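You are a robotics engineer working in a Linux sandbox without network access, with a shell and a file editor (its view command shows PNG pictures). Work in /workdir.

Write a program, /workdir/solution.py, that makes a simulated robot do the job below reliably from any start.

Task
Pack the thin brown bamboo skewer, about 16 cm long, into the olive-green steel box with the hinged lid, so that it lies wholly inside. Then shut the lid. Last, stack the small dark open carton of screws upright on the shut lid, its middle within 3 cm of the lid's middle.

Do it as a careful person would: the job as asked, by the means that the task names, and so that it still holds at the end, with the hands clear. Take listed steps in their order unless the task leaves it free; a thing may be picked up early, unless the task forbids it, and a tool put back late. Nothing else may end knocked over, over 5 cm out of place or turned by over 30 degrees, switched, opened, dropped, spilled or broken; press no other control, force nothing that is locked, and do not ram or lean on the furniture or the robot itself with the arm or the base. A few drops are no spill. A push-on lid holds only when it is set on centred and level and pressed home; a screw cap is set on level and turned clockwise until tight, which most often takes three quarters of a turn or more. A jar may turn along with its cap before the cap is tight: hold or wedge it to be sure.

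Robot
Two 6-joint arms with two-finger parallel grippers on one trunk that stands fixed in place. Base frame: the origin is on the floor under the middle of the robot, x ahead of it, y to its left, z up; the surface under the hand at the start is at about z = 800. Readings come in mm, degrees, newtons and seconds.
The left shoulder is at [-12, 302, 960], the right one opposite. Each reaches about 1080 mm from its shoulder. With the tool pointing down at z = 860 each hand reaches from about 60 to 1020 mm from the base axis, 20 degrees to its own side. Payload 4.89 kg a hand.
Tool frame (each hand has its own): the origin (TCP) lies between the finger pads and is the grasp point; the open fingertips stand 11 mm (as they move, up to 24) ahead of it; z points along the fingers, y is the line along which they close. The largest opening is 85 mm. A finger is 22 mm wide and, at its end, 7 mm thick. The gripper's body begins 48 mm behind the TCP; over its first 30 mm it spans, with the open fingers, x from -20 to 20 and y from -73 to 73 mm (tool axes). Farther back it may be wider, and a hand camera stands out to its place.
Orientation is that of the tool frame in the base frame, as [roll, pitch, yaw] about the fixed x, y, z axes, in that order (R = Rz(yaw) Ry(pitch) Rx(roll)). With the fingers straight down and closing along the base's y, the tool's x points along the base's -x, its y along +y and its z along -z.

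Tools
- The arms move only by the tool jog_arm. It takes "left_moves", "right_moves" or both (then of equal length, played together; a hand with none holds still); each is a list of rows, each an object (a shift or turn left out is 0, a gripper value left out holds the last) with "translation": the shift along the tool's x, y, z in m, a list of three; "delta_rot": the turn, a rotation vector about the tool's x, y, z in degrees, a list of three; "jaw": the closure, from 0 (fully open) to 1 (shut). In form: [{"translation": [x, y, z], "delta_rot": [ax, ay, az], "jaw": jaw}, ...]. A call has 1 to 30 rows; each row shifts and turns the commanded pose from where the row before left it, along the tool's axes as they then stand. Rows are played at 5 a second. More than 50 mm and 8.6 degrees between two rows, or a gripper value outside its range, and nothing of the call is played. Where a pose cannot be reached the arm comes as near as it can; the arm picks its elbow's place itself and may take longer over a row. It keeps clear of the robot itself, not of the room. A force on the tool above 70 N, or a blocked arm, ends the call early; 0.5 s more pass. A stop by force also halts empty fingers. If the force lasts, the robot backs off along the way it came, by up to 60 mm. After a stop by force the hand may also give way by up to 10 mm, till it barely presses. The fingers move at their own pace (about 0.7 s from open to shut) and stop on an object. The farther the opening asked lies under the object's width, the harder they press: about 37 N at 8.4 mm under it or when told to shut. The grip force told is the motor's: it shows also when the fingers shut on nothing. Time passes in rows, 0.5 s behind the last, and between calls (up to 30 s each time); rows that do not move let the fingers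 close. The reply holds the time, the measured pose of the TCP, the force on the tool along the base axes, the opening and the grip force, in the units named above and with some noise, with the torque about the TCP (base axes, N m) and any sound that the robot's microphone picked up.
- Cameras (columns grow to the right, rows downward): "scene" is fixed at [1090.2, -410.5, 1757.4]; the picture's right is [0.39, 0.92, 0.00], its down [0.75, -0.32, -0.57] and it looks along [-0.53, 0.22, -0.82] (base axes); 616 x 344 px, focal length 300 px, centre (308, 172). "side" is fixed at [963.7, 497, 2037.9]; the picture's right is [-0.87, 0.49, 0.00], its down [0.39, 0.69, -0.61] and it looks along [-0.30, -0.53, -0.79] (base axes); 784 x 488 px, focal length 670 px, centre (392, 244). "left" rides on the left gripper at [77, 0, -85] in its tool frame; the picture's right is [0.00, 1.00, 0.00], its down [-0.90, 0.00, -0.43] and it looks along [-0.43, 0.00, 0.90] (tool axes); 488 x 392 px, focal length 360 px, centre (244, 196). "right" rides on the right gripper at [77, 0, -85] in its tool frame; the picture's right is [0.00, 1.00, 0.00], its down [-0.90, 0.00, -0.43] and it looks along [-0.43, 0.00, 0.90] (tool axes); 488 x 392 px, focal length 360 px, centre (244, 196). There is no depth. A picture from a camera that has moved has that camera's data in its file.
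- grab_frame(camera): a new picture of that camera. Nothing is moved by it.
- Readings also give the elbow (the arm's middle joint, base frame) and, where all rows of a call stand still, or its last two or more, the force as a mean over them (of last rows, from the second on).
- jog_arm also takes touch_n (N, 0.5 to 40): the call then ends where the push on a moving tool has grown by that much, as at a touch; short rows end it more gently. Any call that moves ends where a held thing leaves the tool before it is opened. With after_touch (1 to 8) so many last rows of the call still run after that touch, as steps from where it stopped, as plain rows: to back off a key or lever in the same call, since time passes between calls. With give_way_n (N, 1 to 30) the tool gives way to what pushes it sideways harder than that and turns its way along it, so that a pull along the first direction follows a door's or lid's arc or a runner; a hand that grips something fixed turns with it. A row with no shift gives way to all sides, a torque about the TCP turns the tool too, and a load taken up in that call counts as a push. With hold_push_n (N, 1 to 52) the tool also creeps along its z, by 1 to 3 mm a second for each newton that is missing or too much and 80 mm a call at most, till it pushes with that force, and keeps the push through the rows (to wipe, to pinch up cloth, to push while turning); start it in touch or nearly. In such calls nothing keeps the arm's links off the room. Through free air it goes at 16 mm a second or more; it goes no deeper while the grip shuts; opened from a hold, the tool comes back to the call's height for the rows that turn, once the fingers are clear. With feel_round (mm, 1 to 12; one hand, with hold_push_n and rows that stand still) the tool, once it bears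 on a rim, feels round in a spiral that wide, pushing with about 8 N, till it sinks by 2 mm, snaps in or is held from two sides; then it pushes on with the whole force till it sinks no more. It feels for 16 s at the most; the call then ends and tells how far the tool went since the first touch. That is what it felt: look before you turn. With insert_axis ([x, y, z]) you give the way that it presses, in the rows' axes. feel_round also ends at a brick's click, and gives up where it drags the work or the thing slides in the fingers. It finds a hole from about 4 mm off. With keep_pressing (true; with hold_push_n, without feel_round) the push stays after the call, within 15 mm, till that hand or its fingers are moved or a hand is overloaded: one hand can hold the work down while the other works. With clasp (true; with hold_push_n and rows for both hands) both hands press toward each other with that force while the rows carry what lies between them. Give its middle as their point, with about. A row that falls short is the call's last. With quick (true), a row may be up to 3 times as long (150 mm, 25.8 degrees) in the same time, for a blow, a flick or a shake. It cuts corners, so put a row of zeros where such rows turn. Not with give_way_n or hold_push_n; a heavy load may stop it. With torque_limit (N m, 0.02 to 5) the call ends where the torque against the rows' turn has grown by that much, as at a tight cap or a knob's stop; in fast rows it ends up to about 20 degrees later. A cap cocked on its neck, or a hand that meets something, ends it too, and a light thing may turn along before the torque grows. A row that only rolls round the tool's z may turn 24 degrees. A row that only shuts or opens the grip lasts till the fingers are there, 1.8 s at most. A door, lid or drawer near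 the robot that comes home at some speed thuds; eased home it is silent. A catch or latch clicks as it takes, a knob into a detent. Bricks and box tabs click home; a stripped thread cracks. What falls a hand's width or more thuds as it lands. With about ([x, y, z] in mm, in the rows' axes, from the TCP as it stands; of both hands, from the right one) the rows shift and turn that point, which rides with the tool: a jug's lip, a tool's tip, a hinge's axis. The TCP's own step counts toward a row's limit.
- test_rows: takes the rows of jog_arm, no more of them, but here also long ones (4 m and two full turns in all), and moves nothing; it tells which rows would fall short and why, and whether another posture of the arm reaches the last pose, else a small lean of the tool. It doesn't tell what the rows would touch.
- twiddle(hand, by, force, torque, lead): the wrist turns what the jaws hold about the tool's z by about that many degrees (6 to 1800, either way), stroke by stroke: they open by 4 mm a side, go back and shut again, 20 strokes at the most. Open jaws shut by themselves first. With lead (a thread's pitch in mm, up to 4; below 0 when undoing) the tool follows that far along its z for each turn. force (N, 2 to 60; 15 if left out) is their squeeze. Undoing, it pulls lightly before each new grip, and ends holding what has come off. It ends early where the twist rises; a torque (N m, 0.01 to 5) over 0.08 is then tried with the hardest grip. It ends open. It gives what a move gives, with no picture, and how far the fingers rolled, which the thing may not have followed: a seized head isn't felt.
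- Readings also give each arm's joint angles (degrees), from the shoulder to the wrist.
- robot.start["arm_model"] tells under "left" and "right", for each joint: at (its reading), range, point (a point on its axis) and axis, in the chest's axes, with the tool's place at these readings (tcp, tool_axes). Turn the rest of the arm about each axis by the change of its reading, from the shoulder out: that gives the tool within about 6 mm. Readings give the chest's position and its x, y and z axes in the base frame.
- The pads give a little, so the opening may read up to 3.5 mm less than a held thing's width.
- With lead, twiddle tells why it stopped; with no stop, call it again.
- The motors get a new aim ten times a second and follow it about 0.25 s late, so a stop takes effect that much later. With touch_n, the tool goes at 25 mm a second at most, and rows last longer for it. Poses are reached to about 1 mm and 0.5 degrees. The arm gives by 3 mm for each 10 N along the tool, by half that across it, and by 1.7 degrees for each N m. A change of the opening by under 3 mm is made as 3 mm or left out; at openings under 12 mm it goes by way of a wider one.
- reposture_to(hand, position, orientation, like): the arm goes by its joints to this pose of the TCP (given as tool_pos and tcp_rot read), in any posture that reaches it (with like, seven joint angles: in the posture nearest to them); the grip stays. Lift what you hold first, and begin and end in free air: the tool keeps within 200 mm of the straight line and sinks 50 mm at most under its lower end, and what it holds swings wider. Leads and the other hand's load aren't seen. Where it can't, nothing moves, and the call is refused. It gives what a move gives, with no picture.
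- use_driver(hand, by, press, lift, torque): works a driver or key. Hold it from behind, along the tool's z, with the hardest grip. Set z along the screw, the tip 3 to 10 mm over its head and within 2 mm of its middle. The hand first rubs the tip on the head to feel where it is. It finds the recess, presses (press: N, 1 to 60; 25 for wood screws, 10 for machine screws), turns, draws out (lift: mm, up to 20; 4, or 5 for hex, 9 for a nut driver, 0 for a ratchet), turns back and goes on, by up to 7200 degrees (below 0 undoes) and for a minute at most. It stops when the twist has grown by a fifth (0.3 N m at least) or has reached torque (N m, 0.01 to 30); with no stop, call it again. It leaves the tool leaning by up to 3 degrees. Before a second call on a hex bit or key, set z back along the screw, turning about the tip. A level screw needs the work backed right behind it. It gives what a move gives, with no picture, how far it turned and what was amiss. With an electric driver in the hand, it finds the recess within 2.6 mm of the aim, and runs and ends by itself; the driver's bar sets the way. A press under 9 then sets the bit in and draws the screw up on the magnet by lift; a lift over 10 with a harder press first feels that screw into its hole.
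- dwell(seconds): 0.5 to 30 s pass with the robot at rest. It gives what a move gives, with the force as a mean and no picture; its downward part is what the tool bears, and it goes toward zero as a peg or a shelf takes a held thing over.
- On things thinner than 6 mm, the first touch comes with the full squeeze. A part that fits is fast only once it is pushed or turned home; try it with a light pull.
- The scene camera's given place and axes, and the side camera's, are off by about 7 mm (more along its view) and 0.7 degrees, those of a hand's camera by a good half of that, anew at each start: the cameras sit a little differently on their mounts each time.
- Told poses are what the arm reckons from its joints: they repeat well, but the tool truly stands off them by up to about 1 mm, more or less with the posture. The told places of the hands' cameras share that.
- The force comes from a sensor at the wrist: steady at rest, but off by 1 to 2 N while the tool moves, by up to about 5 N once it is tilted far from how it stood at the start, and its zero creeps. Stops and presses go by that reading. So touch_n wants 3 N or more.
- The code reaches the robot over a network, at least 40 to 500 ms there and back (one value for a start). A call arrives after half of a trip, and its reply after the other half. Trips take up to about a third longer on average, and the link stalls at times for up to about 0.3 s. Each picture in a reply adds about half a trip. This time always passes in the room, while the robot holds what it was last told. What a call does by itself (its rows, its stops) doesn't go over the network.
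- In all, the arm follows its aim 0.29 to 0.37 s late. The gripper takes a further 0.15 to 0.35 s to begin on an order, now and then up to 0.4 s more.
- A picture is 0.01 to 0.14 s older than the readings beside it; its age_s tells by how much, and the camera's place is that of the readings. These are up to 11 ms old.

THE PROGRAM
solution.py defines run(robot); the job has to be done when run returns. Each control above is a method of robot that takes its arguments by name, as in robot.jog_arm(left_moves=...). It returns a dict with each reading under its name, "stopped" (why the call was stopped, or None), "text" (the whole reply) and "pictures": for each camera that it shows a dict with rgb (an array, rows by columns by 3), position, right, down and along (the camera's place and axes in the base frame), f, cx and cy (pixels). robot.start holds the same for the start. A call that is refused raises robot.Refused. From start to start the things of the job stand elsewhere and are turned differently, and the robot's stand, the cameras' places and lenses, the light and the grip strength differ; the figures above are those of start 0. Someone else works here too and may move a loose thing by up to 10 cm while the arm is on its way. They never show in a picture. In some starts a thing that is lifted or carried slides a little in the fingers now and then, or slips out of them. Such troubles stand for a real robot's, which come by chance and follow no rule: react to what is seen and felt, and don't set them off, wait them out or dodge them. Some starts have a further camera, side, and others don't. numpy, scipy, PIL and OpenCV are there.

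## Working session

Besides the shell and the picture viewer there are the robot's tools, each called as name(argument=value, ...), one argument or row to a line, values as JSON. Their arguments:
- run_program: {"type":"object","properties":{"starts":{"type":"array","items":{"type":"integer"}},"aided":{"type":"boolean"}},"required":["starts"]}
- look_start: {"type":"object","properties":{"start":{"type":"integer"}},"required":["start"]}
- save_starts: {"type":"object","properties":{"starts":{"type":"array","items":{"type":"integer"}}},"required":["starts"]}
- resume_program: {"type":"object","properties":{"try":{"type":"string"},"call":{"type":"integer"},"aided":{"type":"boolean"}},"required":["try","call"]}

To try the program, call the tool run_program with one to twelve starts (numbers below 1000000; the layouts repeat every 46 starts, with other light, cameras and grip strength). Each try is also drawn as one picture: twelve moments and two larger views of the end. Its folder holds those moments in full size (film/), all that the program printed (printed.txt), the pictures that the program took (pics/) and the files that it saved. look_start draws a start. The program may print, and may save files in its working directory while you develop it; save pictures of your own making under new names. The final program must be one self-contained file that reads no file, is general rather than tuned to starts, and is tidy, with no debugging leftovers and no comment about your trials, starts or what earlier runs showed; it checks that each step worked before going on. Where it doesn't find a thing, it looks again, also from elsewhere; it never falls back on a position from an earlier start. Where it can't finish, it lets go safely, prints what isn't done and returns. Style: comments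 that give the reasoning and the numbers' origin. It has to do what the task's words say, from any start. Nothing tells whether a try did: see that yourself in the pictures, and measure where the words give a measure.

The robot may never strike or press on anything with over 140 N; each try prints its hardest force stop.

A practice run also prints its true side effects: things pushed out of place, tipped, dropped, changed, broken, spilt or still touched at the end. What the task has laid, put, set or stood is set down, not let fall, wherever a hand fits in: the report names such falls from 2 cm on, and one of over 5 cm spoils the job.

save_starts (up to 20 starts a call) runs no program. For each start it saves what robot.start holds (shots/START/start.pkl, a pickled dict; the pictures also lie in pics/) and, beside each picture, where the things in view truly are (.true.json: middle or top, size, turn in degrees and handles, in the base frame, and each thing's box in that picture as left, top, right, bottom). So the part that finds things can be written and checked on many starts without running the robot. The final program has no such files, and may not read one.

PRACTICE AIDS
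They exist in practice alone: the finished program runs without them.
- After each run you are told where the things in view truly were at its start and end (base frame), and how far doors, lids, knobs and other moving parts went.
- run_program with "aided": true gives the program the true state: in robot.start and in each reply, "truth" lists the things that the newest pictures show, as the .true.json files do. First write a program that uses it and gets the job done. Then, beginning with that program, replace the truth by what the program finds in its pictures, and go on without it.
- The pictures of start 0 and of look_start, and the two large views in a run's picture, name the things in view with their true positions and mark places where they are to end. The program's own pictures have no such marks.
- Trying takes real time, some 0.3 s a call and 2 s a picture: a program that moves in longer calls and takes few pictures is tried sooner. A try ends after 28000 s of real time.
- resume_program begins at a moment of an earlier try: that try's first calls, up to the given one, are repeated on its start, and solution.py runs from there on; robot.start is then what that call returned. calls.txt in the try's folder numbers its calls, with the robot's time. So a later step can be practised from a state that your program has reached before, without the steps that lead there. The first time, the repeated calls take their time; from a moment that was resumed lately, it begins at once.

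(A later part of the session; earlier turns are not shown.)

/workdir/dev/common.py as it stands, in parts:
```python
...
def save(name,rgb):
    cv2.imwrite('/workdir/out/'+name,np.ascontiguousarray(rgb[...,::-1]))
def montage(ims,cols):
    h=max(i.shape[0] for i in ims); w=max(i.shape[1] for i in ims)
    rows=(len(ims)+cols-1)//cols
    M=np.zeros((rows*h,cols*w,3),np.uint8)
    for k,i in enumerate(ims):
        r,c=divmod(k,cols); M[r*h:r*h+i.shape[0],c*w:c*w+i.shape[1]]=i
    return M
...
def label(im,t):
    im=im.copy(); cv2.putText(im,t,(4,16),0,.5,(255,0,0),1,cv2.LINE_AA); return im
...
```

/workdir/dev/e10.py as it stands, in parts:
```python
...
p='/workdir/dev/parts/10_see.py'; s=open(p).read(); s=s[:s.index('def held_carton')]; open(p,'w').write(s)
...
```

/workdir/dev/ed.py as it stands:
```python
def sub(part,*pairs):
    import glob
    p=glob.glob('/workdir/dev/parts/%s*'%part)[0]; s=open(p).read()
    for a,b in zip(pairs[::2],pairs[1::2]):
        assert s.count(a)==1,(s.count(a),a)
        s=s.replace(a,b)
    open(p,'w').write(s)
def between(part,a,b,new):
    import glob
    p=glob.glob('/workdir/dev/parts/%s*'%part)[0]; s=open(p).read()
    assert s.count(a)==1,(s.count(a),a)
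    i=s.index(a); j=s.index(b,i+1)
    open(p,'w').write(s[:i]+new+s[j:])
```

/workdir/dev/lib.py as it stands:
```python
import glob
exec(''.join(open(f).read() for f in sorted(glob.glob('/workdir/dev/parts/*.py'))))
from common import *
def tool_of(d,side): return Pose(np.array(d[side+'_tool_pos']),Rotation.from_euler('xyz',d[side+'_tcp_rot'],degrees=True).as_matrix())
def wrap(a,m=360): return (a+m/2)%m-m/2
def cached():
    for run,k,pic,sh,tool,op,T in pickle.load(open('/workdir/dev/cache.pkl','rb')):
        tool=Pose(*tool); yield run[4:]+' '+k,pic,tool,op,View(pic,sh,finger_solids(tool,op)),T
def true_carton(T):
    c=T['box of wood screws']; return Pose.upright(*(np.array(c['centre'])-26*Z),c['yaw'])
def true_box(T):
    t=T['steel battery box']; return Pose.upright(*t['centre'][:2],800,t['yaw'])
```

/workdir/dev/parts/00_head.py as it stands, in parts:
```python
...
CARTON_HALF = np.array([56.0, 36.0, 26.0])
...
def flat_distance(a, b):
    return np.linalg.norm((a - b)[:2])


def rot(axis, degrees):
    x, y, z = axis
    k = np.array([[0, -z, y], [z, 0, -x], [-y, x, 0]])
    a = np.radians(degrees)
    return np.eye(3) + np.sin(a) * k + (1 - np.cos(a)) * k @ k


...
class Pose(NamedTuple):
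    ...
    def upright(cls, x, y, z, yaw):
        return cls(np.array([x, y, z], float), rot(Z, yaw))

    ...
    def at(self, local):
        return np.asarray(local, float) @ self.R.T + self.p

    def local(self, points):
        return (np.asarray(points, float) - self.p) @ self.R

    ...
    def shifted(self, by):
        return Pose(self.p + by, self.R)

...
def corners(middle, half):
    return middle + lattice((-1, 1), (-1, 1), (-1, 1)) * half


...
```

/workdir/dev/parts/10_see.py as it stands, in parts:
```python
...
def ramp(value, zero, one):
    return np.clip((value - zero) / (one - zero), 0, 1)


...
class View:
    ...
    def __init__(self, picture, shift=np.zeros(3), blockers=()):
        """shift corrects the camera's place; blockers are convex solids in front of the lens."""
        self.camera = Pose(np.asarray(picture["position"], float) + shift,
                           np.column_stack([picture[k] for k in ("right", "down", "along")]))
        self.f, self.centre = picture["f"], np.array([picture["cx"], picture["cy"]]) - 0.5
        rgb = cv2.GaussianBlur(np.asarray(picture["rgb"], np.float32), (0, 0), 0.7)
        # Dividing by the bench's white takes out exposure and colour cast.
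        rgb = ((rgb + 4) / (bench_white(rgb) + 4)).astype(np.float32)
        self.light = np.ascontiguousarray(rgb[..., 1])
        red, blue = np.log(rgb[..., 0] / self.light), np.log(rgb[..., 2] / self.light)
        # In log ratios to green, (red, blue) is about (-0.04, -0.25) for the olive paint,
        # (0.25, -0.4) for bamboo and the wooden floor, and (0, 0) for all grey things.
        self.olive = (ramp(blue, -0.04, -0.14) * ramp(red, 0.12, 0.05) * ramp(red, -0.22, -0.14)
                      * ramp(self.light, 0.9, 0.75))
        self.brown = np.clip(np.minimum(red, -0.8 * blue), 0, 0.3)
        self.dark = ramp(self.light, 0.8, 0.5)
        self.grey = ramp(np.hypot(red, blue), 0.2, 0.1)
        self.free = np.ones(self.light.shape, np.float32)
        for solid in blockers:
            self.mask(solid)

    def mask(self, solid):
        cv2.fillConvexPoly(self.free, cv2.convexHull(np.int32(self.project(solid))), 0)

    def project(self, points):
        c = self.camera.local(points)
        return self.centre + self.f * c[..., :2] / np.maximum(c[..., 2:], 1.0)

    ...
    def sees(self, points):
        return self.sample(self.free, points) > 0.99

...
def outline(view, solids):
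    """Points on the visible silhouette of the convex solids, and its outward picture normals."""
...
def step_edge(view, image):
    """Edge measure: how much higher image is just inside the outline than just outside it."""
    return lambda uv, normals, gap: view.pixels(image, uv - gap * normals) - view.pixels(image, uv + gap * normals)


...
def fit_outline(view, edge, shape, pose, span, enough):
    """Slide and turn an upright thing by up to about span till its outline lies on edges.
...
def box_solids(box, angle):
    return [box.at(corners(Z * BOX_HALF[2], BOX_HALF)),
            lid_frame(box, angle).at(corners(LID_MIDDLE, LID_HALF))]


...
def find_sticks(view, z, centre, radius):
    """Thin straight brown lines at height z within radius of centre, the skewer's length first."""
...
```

View /workdir/out/m.png

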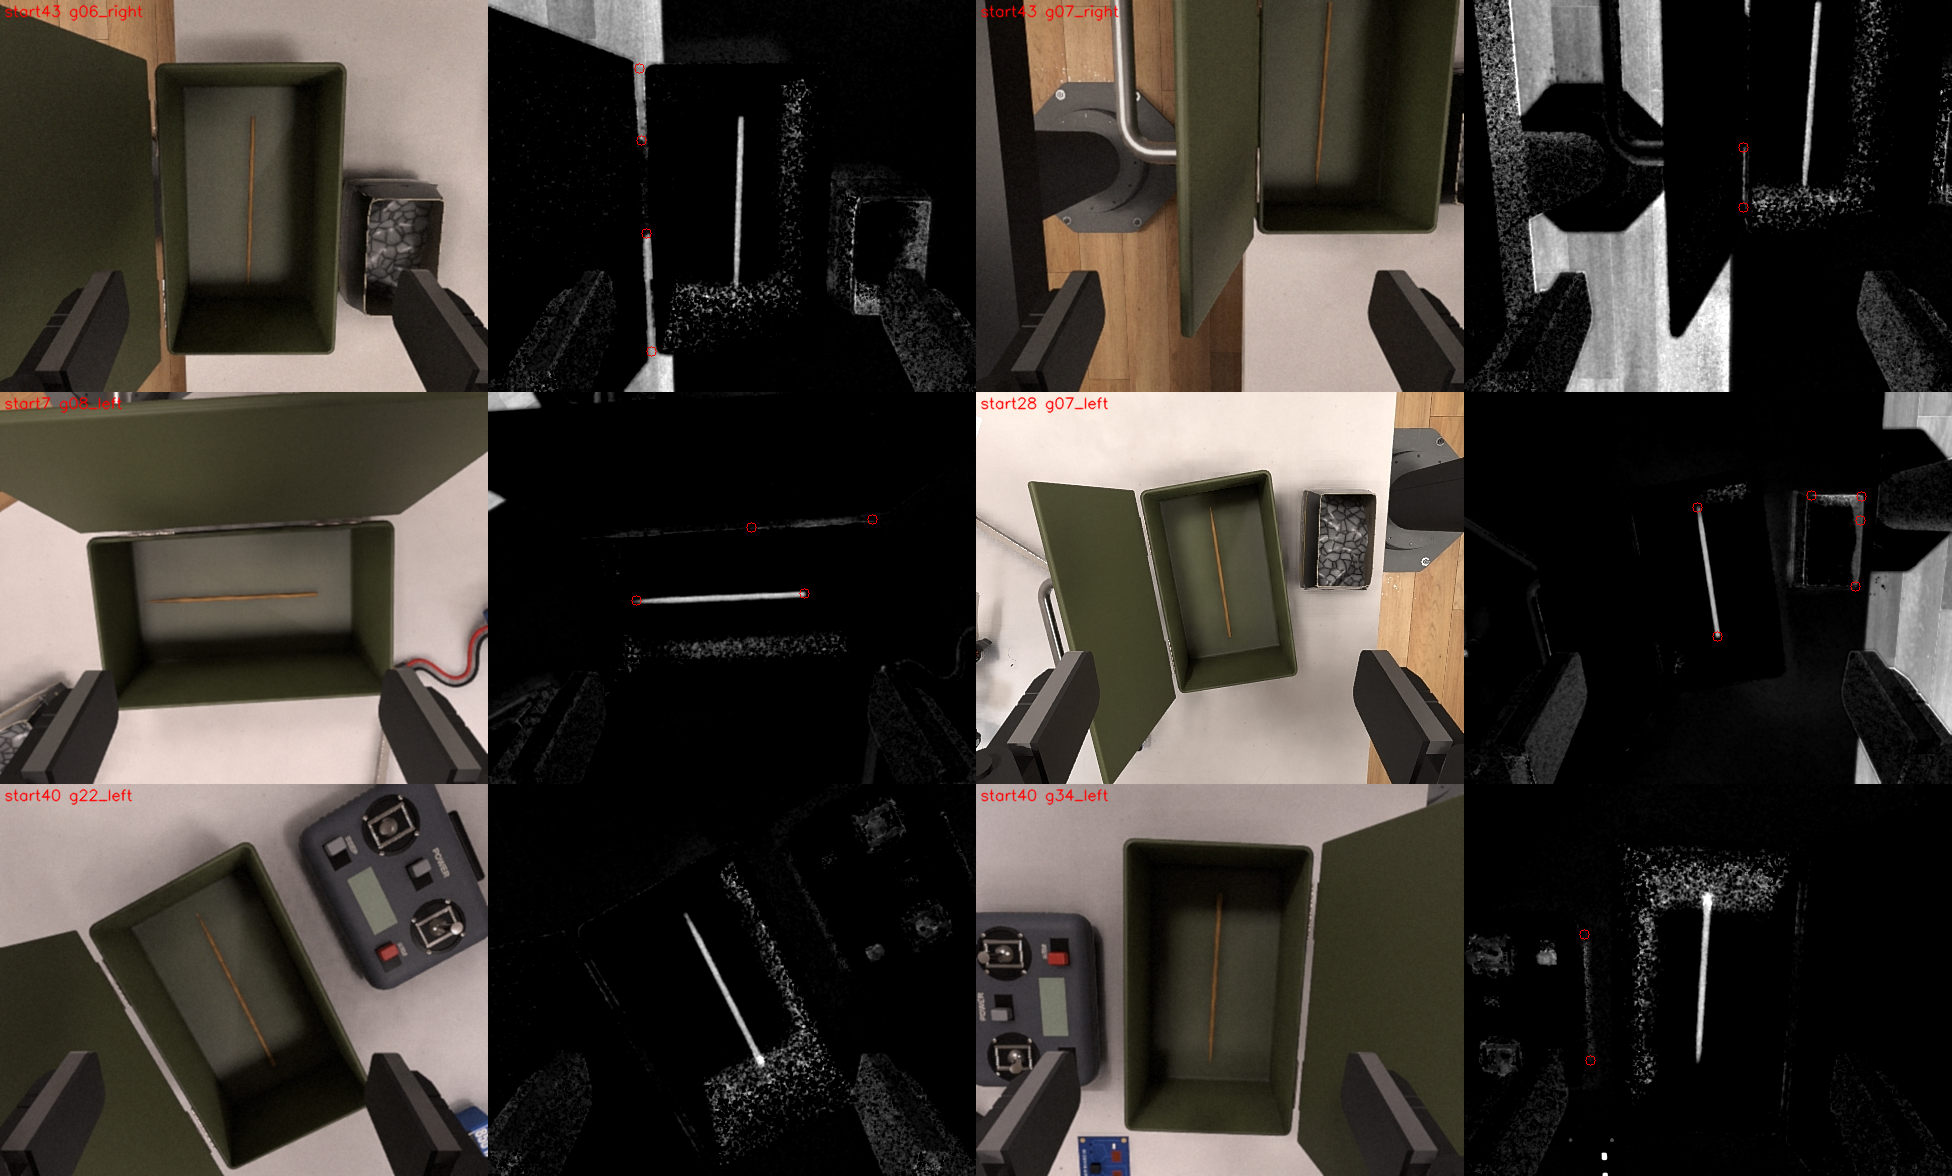

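```bash
cd /workdir/dev; cat > e14.py <<'EOF'
from lib import *
import sys
def skew(T):
    s=T.get('long bamboo skewer'); 
    return s and Pose.upright(*s['centre'],s['yaw'])
D=[]
for name,pic,tool,op,v,T in cached():
    s=skew(T)
    if not s or s.p[2]>815 or op<80: continue
    if T.get('battery box lid',{}).get('now',105)<50: continue
    vis=v.sees(s.at(np.outer(np.linspace(-77,77,15),X))).mean()
    if vis<1 or np.linalg.norm(v.project(s.p)-v.centre)>90: continue
    D.append((name,v,v.brown.copy(),s))
print(len(D))
for lo,hi in ((0,.001),(.06,.16),(.08,.16),(.1,.18),(.1,.25),(.12,.22)):
    miss=[];L=[];F=[]
    for name,v,b,s in D:
        v.brown=b*ramp(v.light,lo,hi)
        st=find_sticks(v,803,s.p,240)
        good=[k for k in st if np.abs(s.local(k.ends)[:,1]).max()<14 and k.length>130]
        if not good: miss.append((name,[round(k.length) for k in st]))
        else: L.append(good[0].length)
        F+=[round(k.length) for k in st if np.abs(s.local(k.ends)[:,1]).max()>14]
    print(lo,hi,len(miss),miss,np.percentile(L,[0,10,50,90,100]).round(),sorted(F)[::-1][:12])
EOF
python3 e14.py
```

```text
91
0 0.001 4 [('start43 g06_right', [119, 61]), ('start40 g22_left', []), ('start40 g34_left', [117]), ('start40 g37_left', [56])] [142. 145. 152. 156. 171.] [152, 148, 128, 128, 127, 119, 118, 117, 114, 112, 112, 106]
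0.06 0.16 0 [] [142. 145. 152. 154. 156.] [152, 148, 128, 128, 127, 119, 118, 114, 112, 112, 108, 106]
0.08 0.16 0 [] [142. 145. 152. 154. 156.] [152, 148, 128, 128, 127, 119, 118, 114, 112, 112, 106, 106]
0.1 0.18 0 [] [142. 144. 151. 154. 156.] [152, 148, 128, 128, 127, 119, 114, 112, 112, 112, 106, 106]
0.1 0.25 0 [] [136. 143. 149. 154. 156.] [152, 148, 128, 128, 127, 120, 118, 114, 114, 112, 112, 106]
0.12 0.22 0 [] [136. 143. 150. 154. 156.] [152, 148, 128, 128, 127, 120, 119, 114, 114, 112, 112, 110]
```

```bash
cd /workdir/dev; python3 - <<'EOF'
from ed import *
sub('10','''        self.brown = np.clip(np.minimum(red, -0.8 * blue), 0, 0.3)
''','''        # In deep shadow, as on the box's inner walls, the ratios are mere grain.
        self.brown = np.clip(np.minimum(red, -0.8 * blue), 0, 0.3) * ramp(self.light, 0.06, 0.16)
''')
EOF
cat > e15.py <<'EOF'
from lib import *
rng=np.random.default_rng(0)
def edge_of(v): return step_edge(v, 0.6 * v.olive + 0.8 * np.clip(1 - v.light, 0, 0.7))
for name,pic,tool,op,v,T in cached():
    if not 60<op<80: continue
    box=true_box(T); c=true_carton(T)
    if flat_distance(c.p,box.p)>120 or c.p[2]>1050: continue
    v.mask(c.at(corners(Z*26,CARTON_HALF+1)))
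    out=name.ljust(20)
    for shape in (lambda p:box_solids(p,0),lambda p:box_solids(p,0)[1:]):
        f,found,loc=fit_outline(v,edge_of(v),shape,box,10,.5)
        out+=' | n%3d %s %.2f %.2f'%(len(found),box.local(f.p)[:2].round(1),np.mean(found>.25),np.mean(found>.12))
        W=[]
        for _ in range(8):
            a=rng.uniform(0,360); m=box.shifted(rng.uniform(25,100)*rot(Z,a)@X)
            f,found,loc=fit_outline(v,edge_of(v),shape,m,10,.5)
            if flat_distance(f.p,m.p)<10 and len(found)>=30: W.append((np.mean(found>.25),np.mean(found>.12)))
        out+=' wrong '+str(np.max(W+[(0,0)],axis=0).round(2))
    print(out)
EOF
python3 e15.py
```

```text
start20 g16_right    | n 97 [-1.3  2.1] 1.00 1.00 wrong [0.   0.02] | n 57 [-1.3  2.1] 1.00 1.00 wrong [0.03 0.03]
start3 g18_right     | n 99 [-0.2  1.9] 1.00 1.00 wrong [0 0] | n 58 [-0.  2.] 1.00 1.00 wrong [0.66 0.66]
start4 g11_left      | n100 [-0.8 -1.1] 0.98 1.00 wrong [0.35 0.48] | n 57 [-1.  -1.2] 0.75 0.98 wrong [0.   0.03]
start43 g17_right    | n 79 [-0.6 -0.7] 0.71 0.76 wrong [0.03 0.06] | n 80 [ 8.3 -0.4] 0.57 0.75 wrong [0.7 0.7]
start0 g10_right     | n100 [ 2.  -0.5] 0.99 1.00 wrong [0.06 0.06] | n 60 [2.  0.6] 0.92 0.92 wrong [0.03 0.03]
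start0 g12_right     | n 67 [ 1.4 -0.6] 0.99 1.00 wrong [0.03 0.03] | n 60 [ 3.4 -0.5] 0.80 0.80 wrong [0 0]
start0 g14_right     | n101 [ 2.2 -0.5] 0.99 1.00 wrong [0.03 0.03] | n 60 [ 2.4 -0.5] 0.92 1.00 wrong [0 0]
start0 g22_left      | n 95 [ 3.3 -0.4] 0.80 0.82 wrong [0. 0.] | n 55 [ 3.4 -0.3] 0.80 0.80 wrong [0. 0.]
start1 g22_left      | n 95 [1.  0.5] 0.99 1.00 wrong [0.72 0.74] | n 55 [0.9 0.9] 1.00 1.00 wrong [0 0]
start5 g10_left      | n 63 [ 0.5 -0.3] 0.94 1.00 wrong [0.03 0.05] | n 57 [2.3 3.7] 0.86 0.91 wrong [0.51 0.51]
start6 g14_left      | n 61 [-1.6  0.5] 0.85 0.89 wrong [0 0] | n 57 [1.7 1.9] 0.95 0.95 wrong [0.48 0.48]
start7 g17_left      | n 59 [0.  0.3] 0.53 0.92 wrong [0 0] | n 55 [1.8 0.2] 0.85 0.85 wrong [0.03 0.03]
start7 g19_left      | n 64 [0.2 0.3] 0.53 0.84 wrong [0. 0.] | n 57 [0.6 0.4] 1.00 1.00 wrong [0.48 0.55]
start7 g24_left      | n 83 [ 0.5 -0.4] 0.65 0.89 wrong [0.03 0.06] | n 79 [ 1.2 -0. ] 1.00 1.00 wrong [0.04 0.04]
start10 g14_left     | n101 [-0.5 -0.2] 0.90 1.00 wrong [0.09 0.11] | n 60 [ 1.  -0.4] 0.82 0.95 wrong [0.52 0.52]
start28 g14_left     | n121 [2.3 0.3] 0.93 0.93 wrong [0.35 0.35] | n 82 [2.3 0.3] 0.88 0.90 wrong [0.03 0.05]
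start15 g18_left     | n 62 [0.3 0.1] 1.00 1.00 wrong [0.   0.02] | n 62 [0.3 0.1] 1.00 1.00 wrong [0 0]
start44 g15_right    | n 66 [1.9 0.3] 0.85 0.95 wrong [0.27 0.27] | n 56 [1.6 0.8] 1.00 1.00 wrong [0.03 0.06]
start40 g44_left     | n 68 [-0.6 -0.3] 0.96 1.00 wrong [0.1  0.18] | n 58 [-0.7 -0.4] 0.83 1.00 wrong [0 0]
```

```bash
cd /workdir/dev; cat > e16.py <<'EOF'
from lib import *
from multiprocessing import Pool
def edge_of(v): return step_edge(v, 0.6 * v.olive + 0.8 * np.clip(1 - v.light, 0, 0.7))
def sup(found): return (np.mean(found>.25),np.mean(ramp(found,.06,.2)),np.mean(found>.14)) if len(found)>=30 else (0,0,0)
C=list(cached())
def work(i):
    name,pic,tool,op,v,T=C[i]; rng=np.random.default_rng(i)
    box=true_box(T); ang=round(T['battery box lid']['now'])
    if 60<op<80:
        c=true_carton(T)
        if flat_distance(c.p,box.p)>120 or c.p[2]>1050: return None
        v.mask(c.at(corners(Z*26,CARTON_HALF+1)))
    elif np.linalg.norm(v.project(box.p+60*Z)-v.centre)>170: return None
    kind=('open' if ang else 'shut')+('far' if op>80 else 'strip' if op>60 else 'near')
    shape=lambda p:box_solids(p,ang)
    f,found,loc=fit_outline(v,edge_of(v),shape,box,10,.5)
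    W=[]
    for _ in range(6):
        a=rng.uniform(0,360); m=box.shifted(rng.uniform(30,100)*rot(Z,a)@X)
        f2,found2,loc=fit_outline(v,edge_of(v),shape,m,10,.5)
        if flat_distance(f2.p,m.p)<10: W.append(sup(found2))
    return kind,name,sup(found),W
R=[r for r in Pool(8).map(work,range(len(C))) if r]
for kind in sorted({r[0] for r in R}):
    a=np.array([r[2] for r in R if r[0]==kind]); w=np.array(sum((r[3] for r in R if r[0]==kind),[]))
    print(kind,len(a),len(w)); print(np.percentile(a,[0,2,10,50],axis=0).T.round(2)); print(np.percentile(w,[90,98,100],axis=0).T.round(2))
    print([(r[1],np.round(r[2],2)) for r in R if r[0]==kind and r[2][1]<.7])
EOF
nproc; OMP_NUM_THREADS=1 python3 e16.py
```

```text
2
openfar 104 190
[[0.52 0.71 0.91 1.  ]
 [0.6  0.74 0.94 1.  ]
 [0.54 0.74 0.93 1.  ]]
[[0.51 0.61 0.81]
 [0.51 0.63 0.83]
 [0.51 0.63 0.82]]
[('start15 g00_left', array([0.53, 0.61, 0.54])), ('start15 g01_left', array([0.52, 0.6 , 0.54]))]
opennear 45 86
[[0.59 0.7  0.86 0.95]
 [0.68 0.87 0.92 0.97]
 [0.68 0.87 0.92 0.97]]
[[0.56 0.73 0.88]
 [0.58 0.75 0.88]
 [0.57 0.75 0.88]]
[('start43 g05_right', array([0.59, 0.68, 0.68]))]
shutfar 98 136
[[0.68 0.69 0.79 0.96]
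 [0.73 0.76 0.85 0.99]
 [0.72 0.76 0.84 0.99]]
[[0.39 0.52 0.6 ]
 [0.41 0.53 0.6 ]
 [0.41 0.53 0.6 ]]
[]
shutstrip 19 56
[[0.53 0.53 0.63 0.94]
 [0.76 0.77 0.81 1.  ]
 [0.75 0.75 0.81 1.  ]]
[[0.16 0.64 0.67]
 [0.19 0.65 0.74]
 [0.19 0.65 0.72]]
[]
```

```bash
cd /workdir/dev; cat > e16.py <<'EOF'
from lib import *
def edge_of(v): return step_edge(v, 0.6 * v.olive + 0.8 * np.clip(1 - v.light, 0, 0.7))
def sup(v,f,shape,found):
    if len(found)<30: return (0,0,0,0)
    pts,n=outline(v,shape(f)); s=ramp(found,.06,.2)
    o=[];ws=[]
    for a in range(0,180,30):
        w=(((v.project(pts+f.R@rot(Z,a)@X)-v.project(pts))*n).sum(1))**2
        o.append(w@s/w.sum()); ws.append(w.sum())
    return (np.mean(s),min(o[0],o[3]),min(o),min(ws)/max(ws))
C=list(cached())
def work(i):
    name,pic,tool,op,v,T=C[i]; rng=np.random.default_rng(i)
    box=true_box(T); ang=round(T['battery box lid']['now'])
    if 60<op<80:
        c=true_carton(T)
        if flat_distance(c.p,box.p)>120 or c.p[2]>1050: return None
        v.mask(c.at(corners(Z*26,CARTON_HALF+1)))
    elif np.linalg.norm(v.project(box.p+60*Z)-v.centre)>170: return None
    kind=('open' if ang else 'shut')+('far' if op>80 else 'strip' if op>60 else 'near')
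    shape=lambda p:box_solids(p,ang)
    f,found,loc=fit_outline(v,edge_of(v),shape,box,10,.5)
    W=[]
    for a in (0,90,180,270,rng.uniform(0,360)):
        m=box.shifted(rng.uniform(30,100)*box.R@rot(Z,a)@X)
        f2,found2,loc=fit_outline(v,edge_of(v),shape,m,10,.5)
        if flat_distance(f2.p,m.p)<10: W.append(sup(v,f2,shape,found2))
    return kind,name,sup(v,f,shape,found),W
R=[r for r in map(work,range(len(C))) if r]
for kind in sorted({r[0] for r in R}):
    a=np.array([r[2] for r in R if r[0]==kind]); w=np.array(sum((r[3] for r in R if r[0]==kind),[]))
    print(kind,len(a),len(w)); print(np.percentile(a,[0,2,10,50],axis=0).T.round(2)); print(np.percentile(w,[50,90,98,100],axis=0).T.round(2))
    print([(r[1],np.round(r[2],2)) for r in R if r[0]==kind and r[2][1]<.6])
EOF
OMP_NUM_THREADS=1 python3 e16.py
```

```text
openfar 104 210
[[0.6  0.74 0.94 1.  ]
 [0.32 0.62 0.9  1.  ]
 [0.32 0.62 0.88 1.  ]
 [0.19 0.2  0.22 0.41]]
[[0.35 0.6  0.68 0.81]
 [0.04 0.32 0.41 0.54]
 [0.04 0.31 0.41 0.52]
 [0.39 0.72 0.87 0.93]]
[('start15 g00_left', array([0.61, 0.32, 0.32, 0.52])), ('start15 g04_left', array([0.88, 0.59, 0.59, 0.61]))]
opennear 45 98
[[0.68 0.87 0.92 0.97]
 [0.45 0.62 0.85 0.95]
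 [0.45 0.62 0.85 0.94]
 [0.   0.   0.02 0.24]]
[[0.41 0.75 0.81 0.87]
 [0.04 0.32 0.64 0.73]
 [0.04 0.32 0.64 0.73]
 [0.29 0.67 0.83 0.87]]
[('start43 g05_right', array([0.68, 0.45, 0.45, 0.63]))]
shutfar 98 171
[[0.73 0.76 0.85 0.99]
 [0.61 0.67 0.79 0.98]
 [0.61 0.67 0.79 0.98]
 [0.17 0.19 0.39 0.49]]
[[0.36 0.56 0.64 0.72]
 [0.02 0.18 0.3  0.45]
 [0.02 0.18 0.3  0.45]
 [0.51 0.81 0.95 1.  ]]
[]
shutstrip 19 45
[[0.76 0.77 0.81 1.  ]
 [0.68 0.72 0.79 0.99]
 [0.68 0.72 0.79 0.99]
 [0.14 0.14 0.16 0.32]]
[[0.   0.53 0.69 0.74]
 [0.   0.33 0.63 0.67]
 [0.   0.33 0.63 0.67]
 [0.   0.47 0.7  0.84]]
[]
```

```bash
cd /workdir/dev; cat > e17.py <<'EOF'
from lib import *
import sys
want=sys.argv[1:]
ims=[];done=set()
def edge_of(v): return step_edge(v, 0.6 * v.olive + 0.8 * np.clip(1 - v.light, 0, 0.7))
for name,pic,tool,op,v,T in cached():
    box=true_box(T); ang=round(T['battery box lid']['now']); shape=lambda p:box_solids(p,ang)
    low=False
    if op<60 and ang and np.linalg.norm(v.project(box.p+60*Z)-v.centre)<170:
        pts,n=outline(v,shape(box))
        ws=[((((v.project(pts+box.R[:,k])-v.project(pts))*n).sum(1))**2).sum() for k in (0,1)]
        if min(ws)/max(ws)<.1: print(name,op,np.round(ws)); low=min(ws)/max(ws)<.02
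    if (name.replace(' ','_') in want or low) and name not in done:
        done.add(name)
        im=pic['rgb'].copy()
        f,found,loc=fit_outline(v,edge_of(v),shape,box,10,.5)
        for uv,s in zip(v.project(f.at(loc)),found): cv2.circle(im,tuple(np.int32(uv+.5)),1,(0,255,255) if s>.13 else (255,0,0),-1)
        ims+= [label(im,name)]
save('m.png',montage(ims[:8],4))
EOF
python3 e17.py start43_g05_right start15_g00_left start15_g04_left
```

```text
start20 g12_right 20.1 [ 6. 84.]
start3 g12_left 20.0 [ 7. 69.]
start4 g07_left 20.0 [ 6. 96.]
start0 g03_right 4.0 [  0. 360.]
start6 g13_right 4.0 [  0. 440.]
start6 g19_left 19.9 [  4. 123.]
start6 g21_left 19.6 [  3. 178.]
start6 g27_right 19.6 [  2. 214.]
start7 g07_left 4.0 [  0. 391.]
start7 g10_left 20.3 [ 8. 80.]
start9 g06_right 20.0 [ 6. 68.]
start15 g14_left 20.5 [ 7. 75.]
start44 g11_right 20.2 [ 6. 92.]
```

View /workdir/out/m.png

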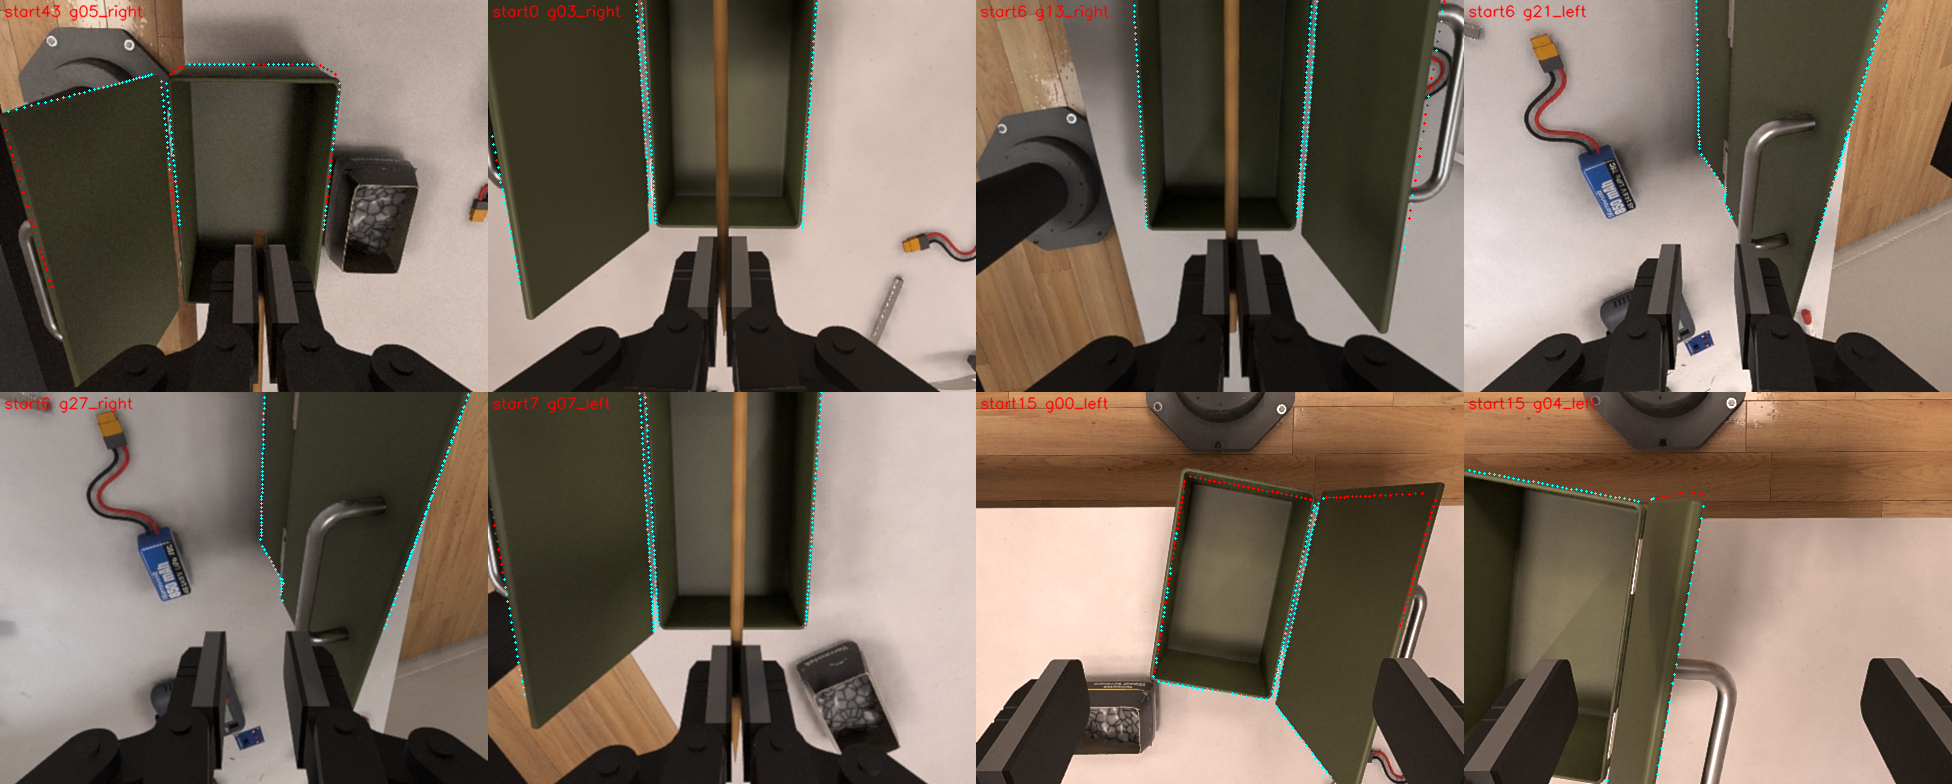

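```bash
cd /workdir/dev; python3 - <<'EOF'
import re
s=open('e16.py').read()
a=s.index('def sup'); b=s.index('C=list')
s=s[:a]+'''def sup(v,f,shape,found):
    if len(found)<30: return (0,0,0,0)
    pts,n=outline(v,shape(f)); s=ramp(found,.06,.2); loc=f.local(pts)
    e=np.abs(loc[:,0])>99.9
    return (np.mean(s),min(s[g].mean() for g in (e,~e) if g.sum()>=8),e.sum(),(~e).sum())
'''+s[b:]
open('e16.py','w').write(s)
EOF
OMP_NUM_THREADS=1 python3 e16.py
cat > e18.py <<'EOF'
from lib import *
for name,pic,tool,op,v,T in cached():
    s=T.get('long bamboo skewer')
    if not s or op<80 or tool.p[2]>900: continue
    s=Pose.upright(*s['centre'][:2],800,s['yaw'])
    if flat_distance(s.p,tool.p)>100: continue
    g=s.local(tool.at([0,0,66]))[0]
    st=[k for k in find_sticks(v,803,s.p,110) if np.abs(s.local(k.ends)[:,1]).max()<15]
    if not st: print(name,'none'); continue
    e=s.local(st[0].ends); o=np.argsort(e[:,0])
    print(name,'grip %.0f'%g,'cam %.0f'%s.local(v.camera.p)[0],e[o,0].round(1),np.array(st[0].closed)[o],e[o,1].round(1))
EOF
python3 e18.py
```

```text
openfar 104 210
[[  0.6    0.74   0.94   1.  ]
 [  0.48   0.66   0.9    1.  ]
 [ 32.    34.18  60.    81.  ]
 [ 21.    36.72  85.8  153.  ]]
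[[3.5000e-01 6.0000e-01 6.8000e-01 8.1000e-01]
 [5.0000e-02 3.2000e-01 3.7000e-01 4.5000e-01]
 [7.2000e+01 8.9000e+01 1.0664e+02 1.1700e+02]
 [1.2700e+02 1.7610e+02 1.8964e+02 2.0300e+02]]
[('start15 g00_left', array([  0.61,   0.48,  91.  , 148.  ])), ('start15 g01_left', array([  0.6 ,   0.54,  80.  , 105.  ]))]
opennear 45 98
[[ 0.68  0.87  0.92  0.97]
 [ 0.58  0.6   0.84  0.93]
 [ 0.    0.   12.8  27.  ]
 [61.   61.88 72.4  88.  ]]
[[4.100e-01 7.500e-01 8.100e-01 8.700e-01]
 [6.000e-02 4.300e-01 7.500e-01 9.300e-01]
 [3.300e+01 6.530e+01 6.900e+01 6.900e+01]
 [8.050e+01 1.473e+02 1.660e+02 1.670e+02]]
[('start7 g10_left', array([ 0.89,  0.58, 20.  , 88.  ]))]
shutfar 98 171
[[ 0.73  0.76  0.85  0.99]
 [ 0.62  0.68  0.77  0.98]
 [24.   26.88 41.4  53.  ]
 [38.   44.94 57.   99.5 ]]
[[3.600e-01 5.600e-01 6.400e-01 7.200e-01]
 [2.000e-02 1.800e-01 3.200e-01 4.600e-01]
 [5.300e+01 7.500e+01 8.160e+01 8.400e+01]
 [1.030e+02 1.280e+02 1.346e+02 1.390e+02]]
[]
shutstrip 19 45
[[ 0.76  0.77  0.81  1.  ]
 [ 0.64  0.68  0.78  0.99]
 [48.   48.   48.8  54.  ]
 [10.   10.36 11.8  14.  ]]
[[ 0.    0.53  0.69  0.74]
 [ 0.    0.35  0.66  0.74]
 [ 0.   49.6  83.48 87.  ]
 [ 0.   30.6  50.6  55.  ]]
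[]
start20 g05_left grip -39 cam -12 [-75.6  56.4] [ True False] [0.8 2.4]
start20 g08_left grip 60 cam 139 [-73.  77.] [False  True] [-0.4 -0.2]
start3 g05_left grip -32 cam -5 [-74.8  59.2] [ True False] [-0.1  1.3]
start3 g08_left grip -53 cam -128 [-75.2  72.8] [ True False] [-0.4 -0.9]
start4 g02_left grip -68 cam -143 [-74.9  57.1] [ True False] [-0.   0.9]
start43 g04_right grip 56 cam 133 [-70.2  75.8] [False  True] [-1.4  0.3]
start0 g02_right grip -43 cam 8 [-73.8  42.2] [ True False] [-0.3  0.7]
start1 g02_right grip 55 cam 133 [-73.7  76.3] [False  True] [0.4 1.3]
start5 g02_left grip -53 cam -133 [-74.4  81.6] [ True False] [-0.1  0.6]
start6 g03_right grip -36 cam -10 [-74.4  52.6] [ True False] [-0.3  1.2]
start6 g08_right grip -53 cam -127 [-74.4  71.6] [ True False] [-1.1 -0.6]
start6 g12_right grip 43 cam -9 [-41.3  76.7] [False  True] [-1.6 -0.6]
start7 g03_left grip -40 cam -9 [-74.8  55.2] [ True False] [1.9 3.4]
start7 g06_left grip -42 cam 14 [-72.6  47.4] [ True False] [2.4 2.3]
start9 g02_right grip 54 cam 126 [-75.5  75.5] [False  True] [-1.9 -0.6]
start10 g03_right grip -27 cam -27 [-73.6  78.4] [ True False] [-0.9  0.9]
start10 g06_right grip -56 cam -137 [-75.  77.] [ True False] [-1.7 -1.2]
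start28 g04_left grip -65 cam -141 [-74.8  65.2] [ True False] [-0.4  1.1]
start5 g02_left grip -53 cam -132 [-75.1  80.9] [ True False] [-0.   0.8]
start6 g03_right grip -28 cam -29 [-73.8  70.2] [ True False] [-0.5  1.2]
start6 g06_right grip 59 cam 132 [-66.1  75.9] [False  True] [0.3 0.9]
start7 g03_left grip -39 cam -8 [-74.1  55.9] [ True False] [1.7 3.3]
start7 g06_left grip 61 cam 141 [-57.8  77.2] [False  True] [-0.8 -1.1]
start7 g09_left grip -49 cam -129 [-71.6  72.4] [ True False] [-1.8 -0.2]
start10 g03_right grip -27 cam -27 [-73.8  78.2] [ True False] [-0.2  1.6]
start10 g06_right grip 60 cam 138 [-74.  74.] [False  True] [-1.1  0.1]
start28 g04_left grip -65 cam -142 [-74.3  63.7] [ True False] [-0.3  1.2]
start15 g07_left grip -32 cam -7 [-75.  53.] [ True False] [-0.6  1.2]
start15 g10_left grip 61 cam 132 [-60.7  77.3] [False  True] [-0.1  0. ]
start44 g03_left grip -43 cam -20 [-76.  42.] [ True False] [-0.5  0.9]
start44 g07_left grip 60 cam 130 [-64.4  76.6] [False  True] [-0.1  0.3]
start40 g02_left grip -66 cam -142 [-71.8  58.2] [ True False] [-1.3 -1.6]
```

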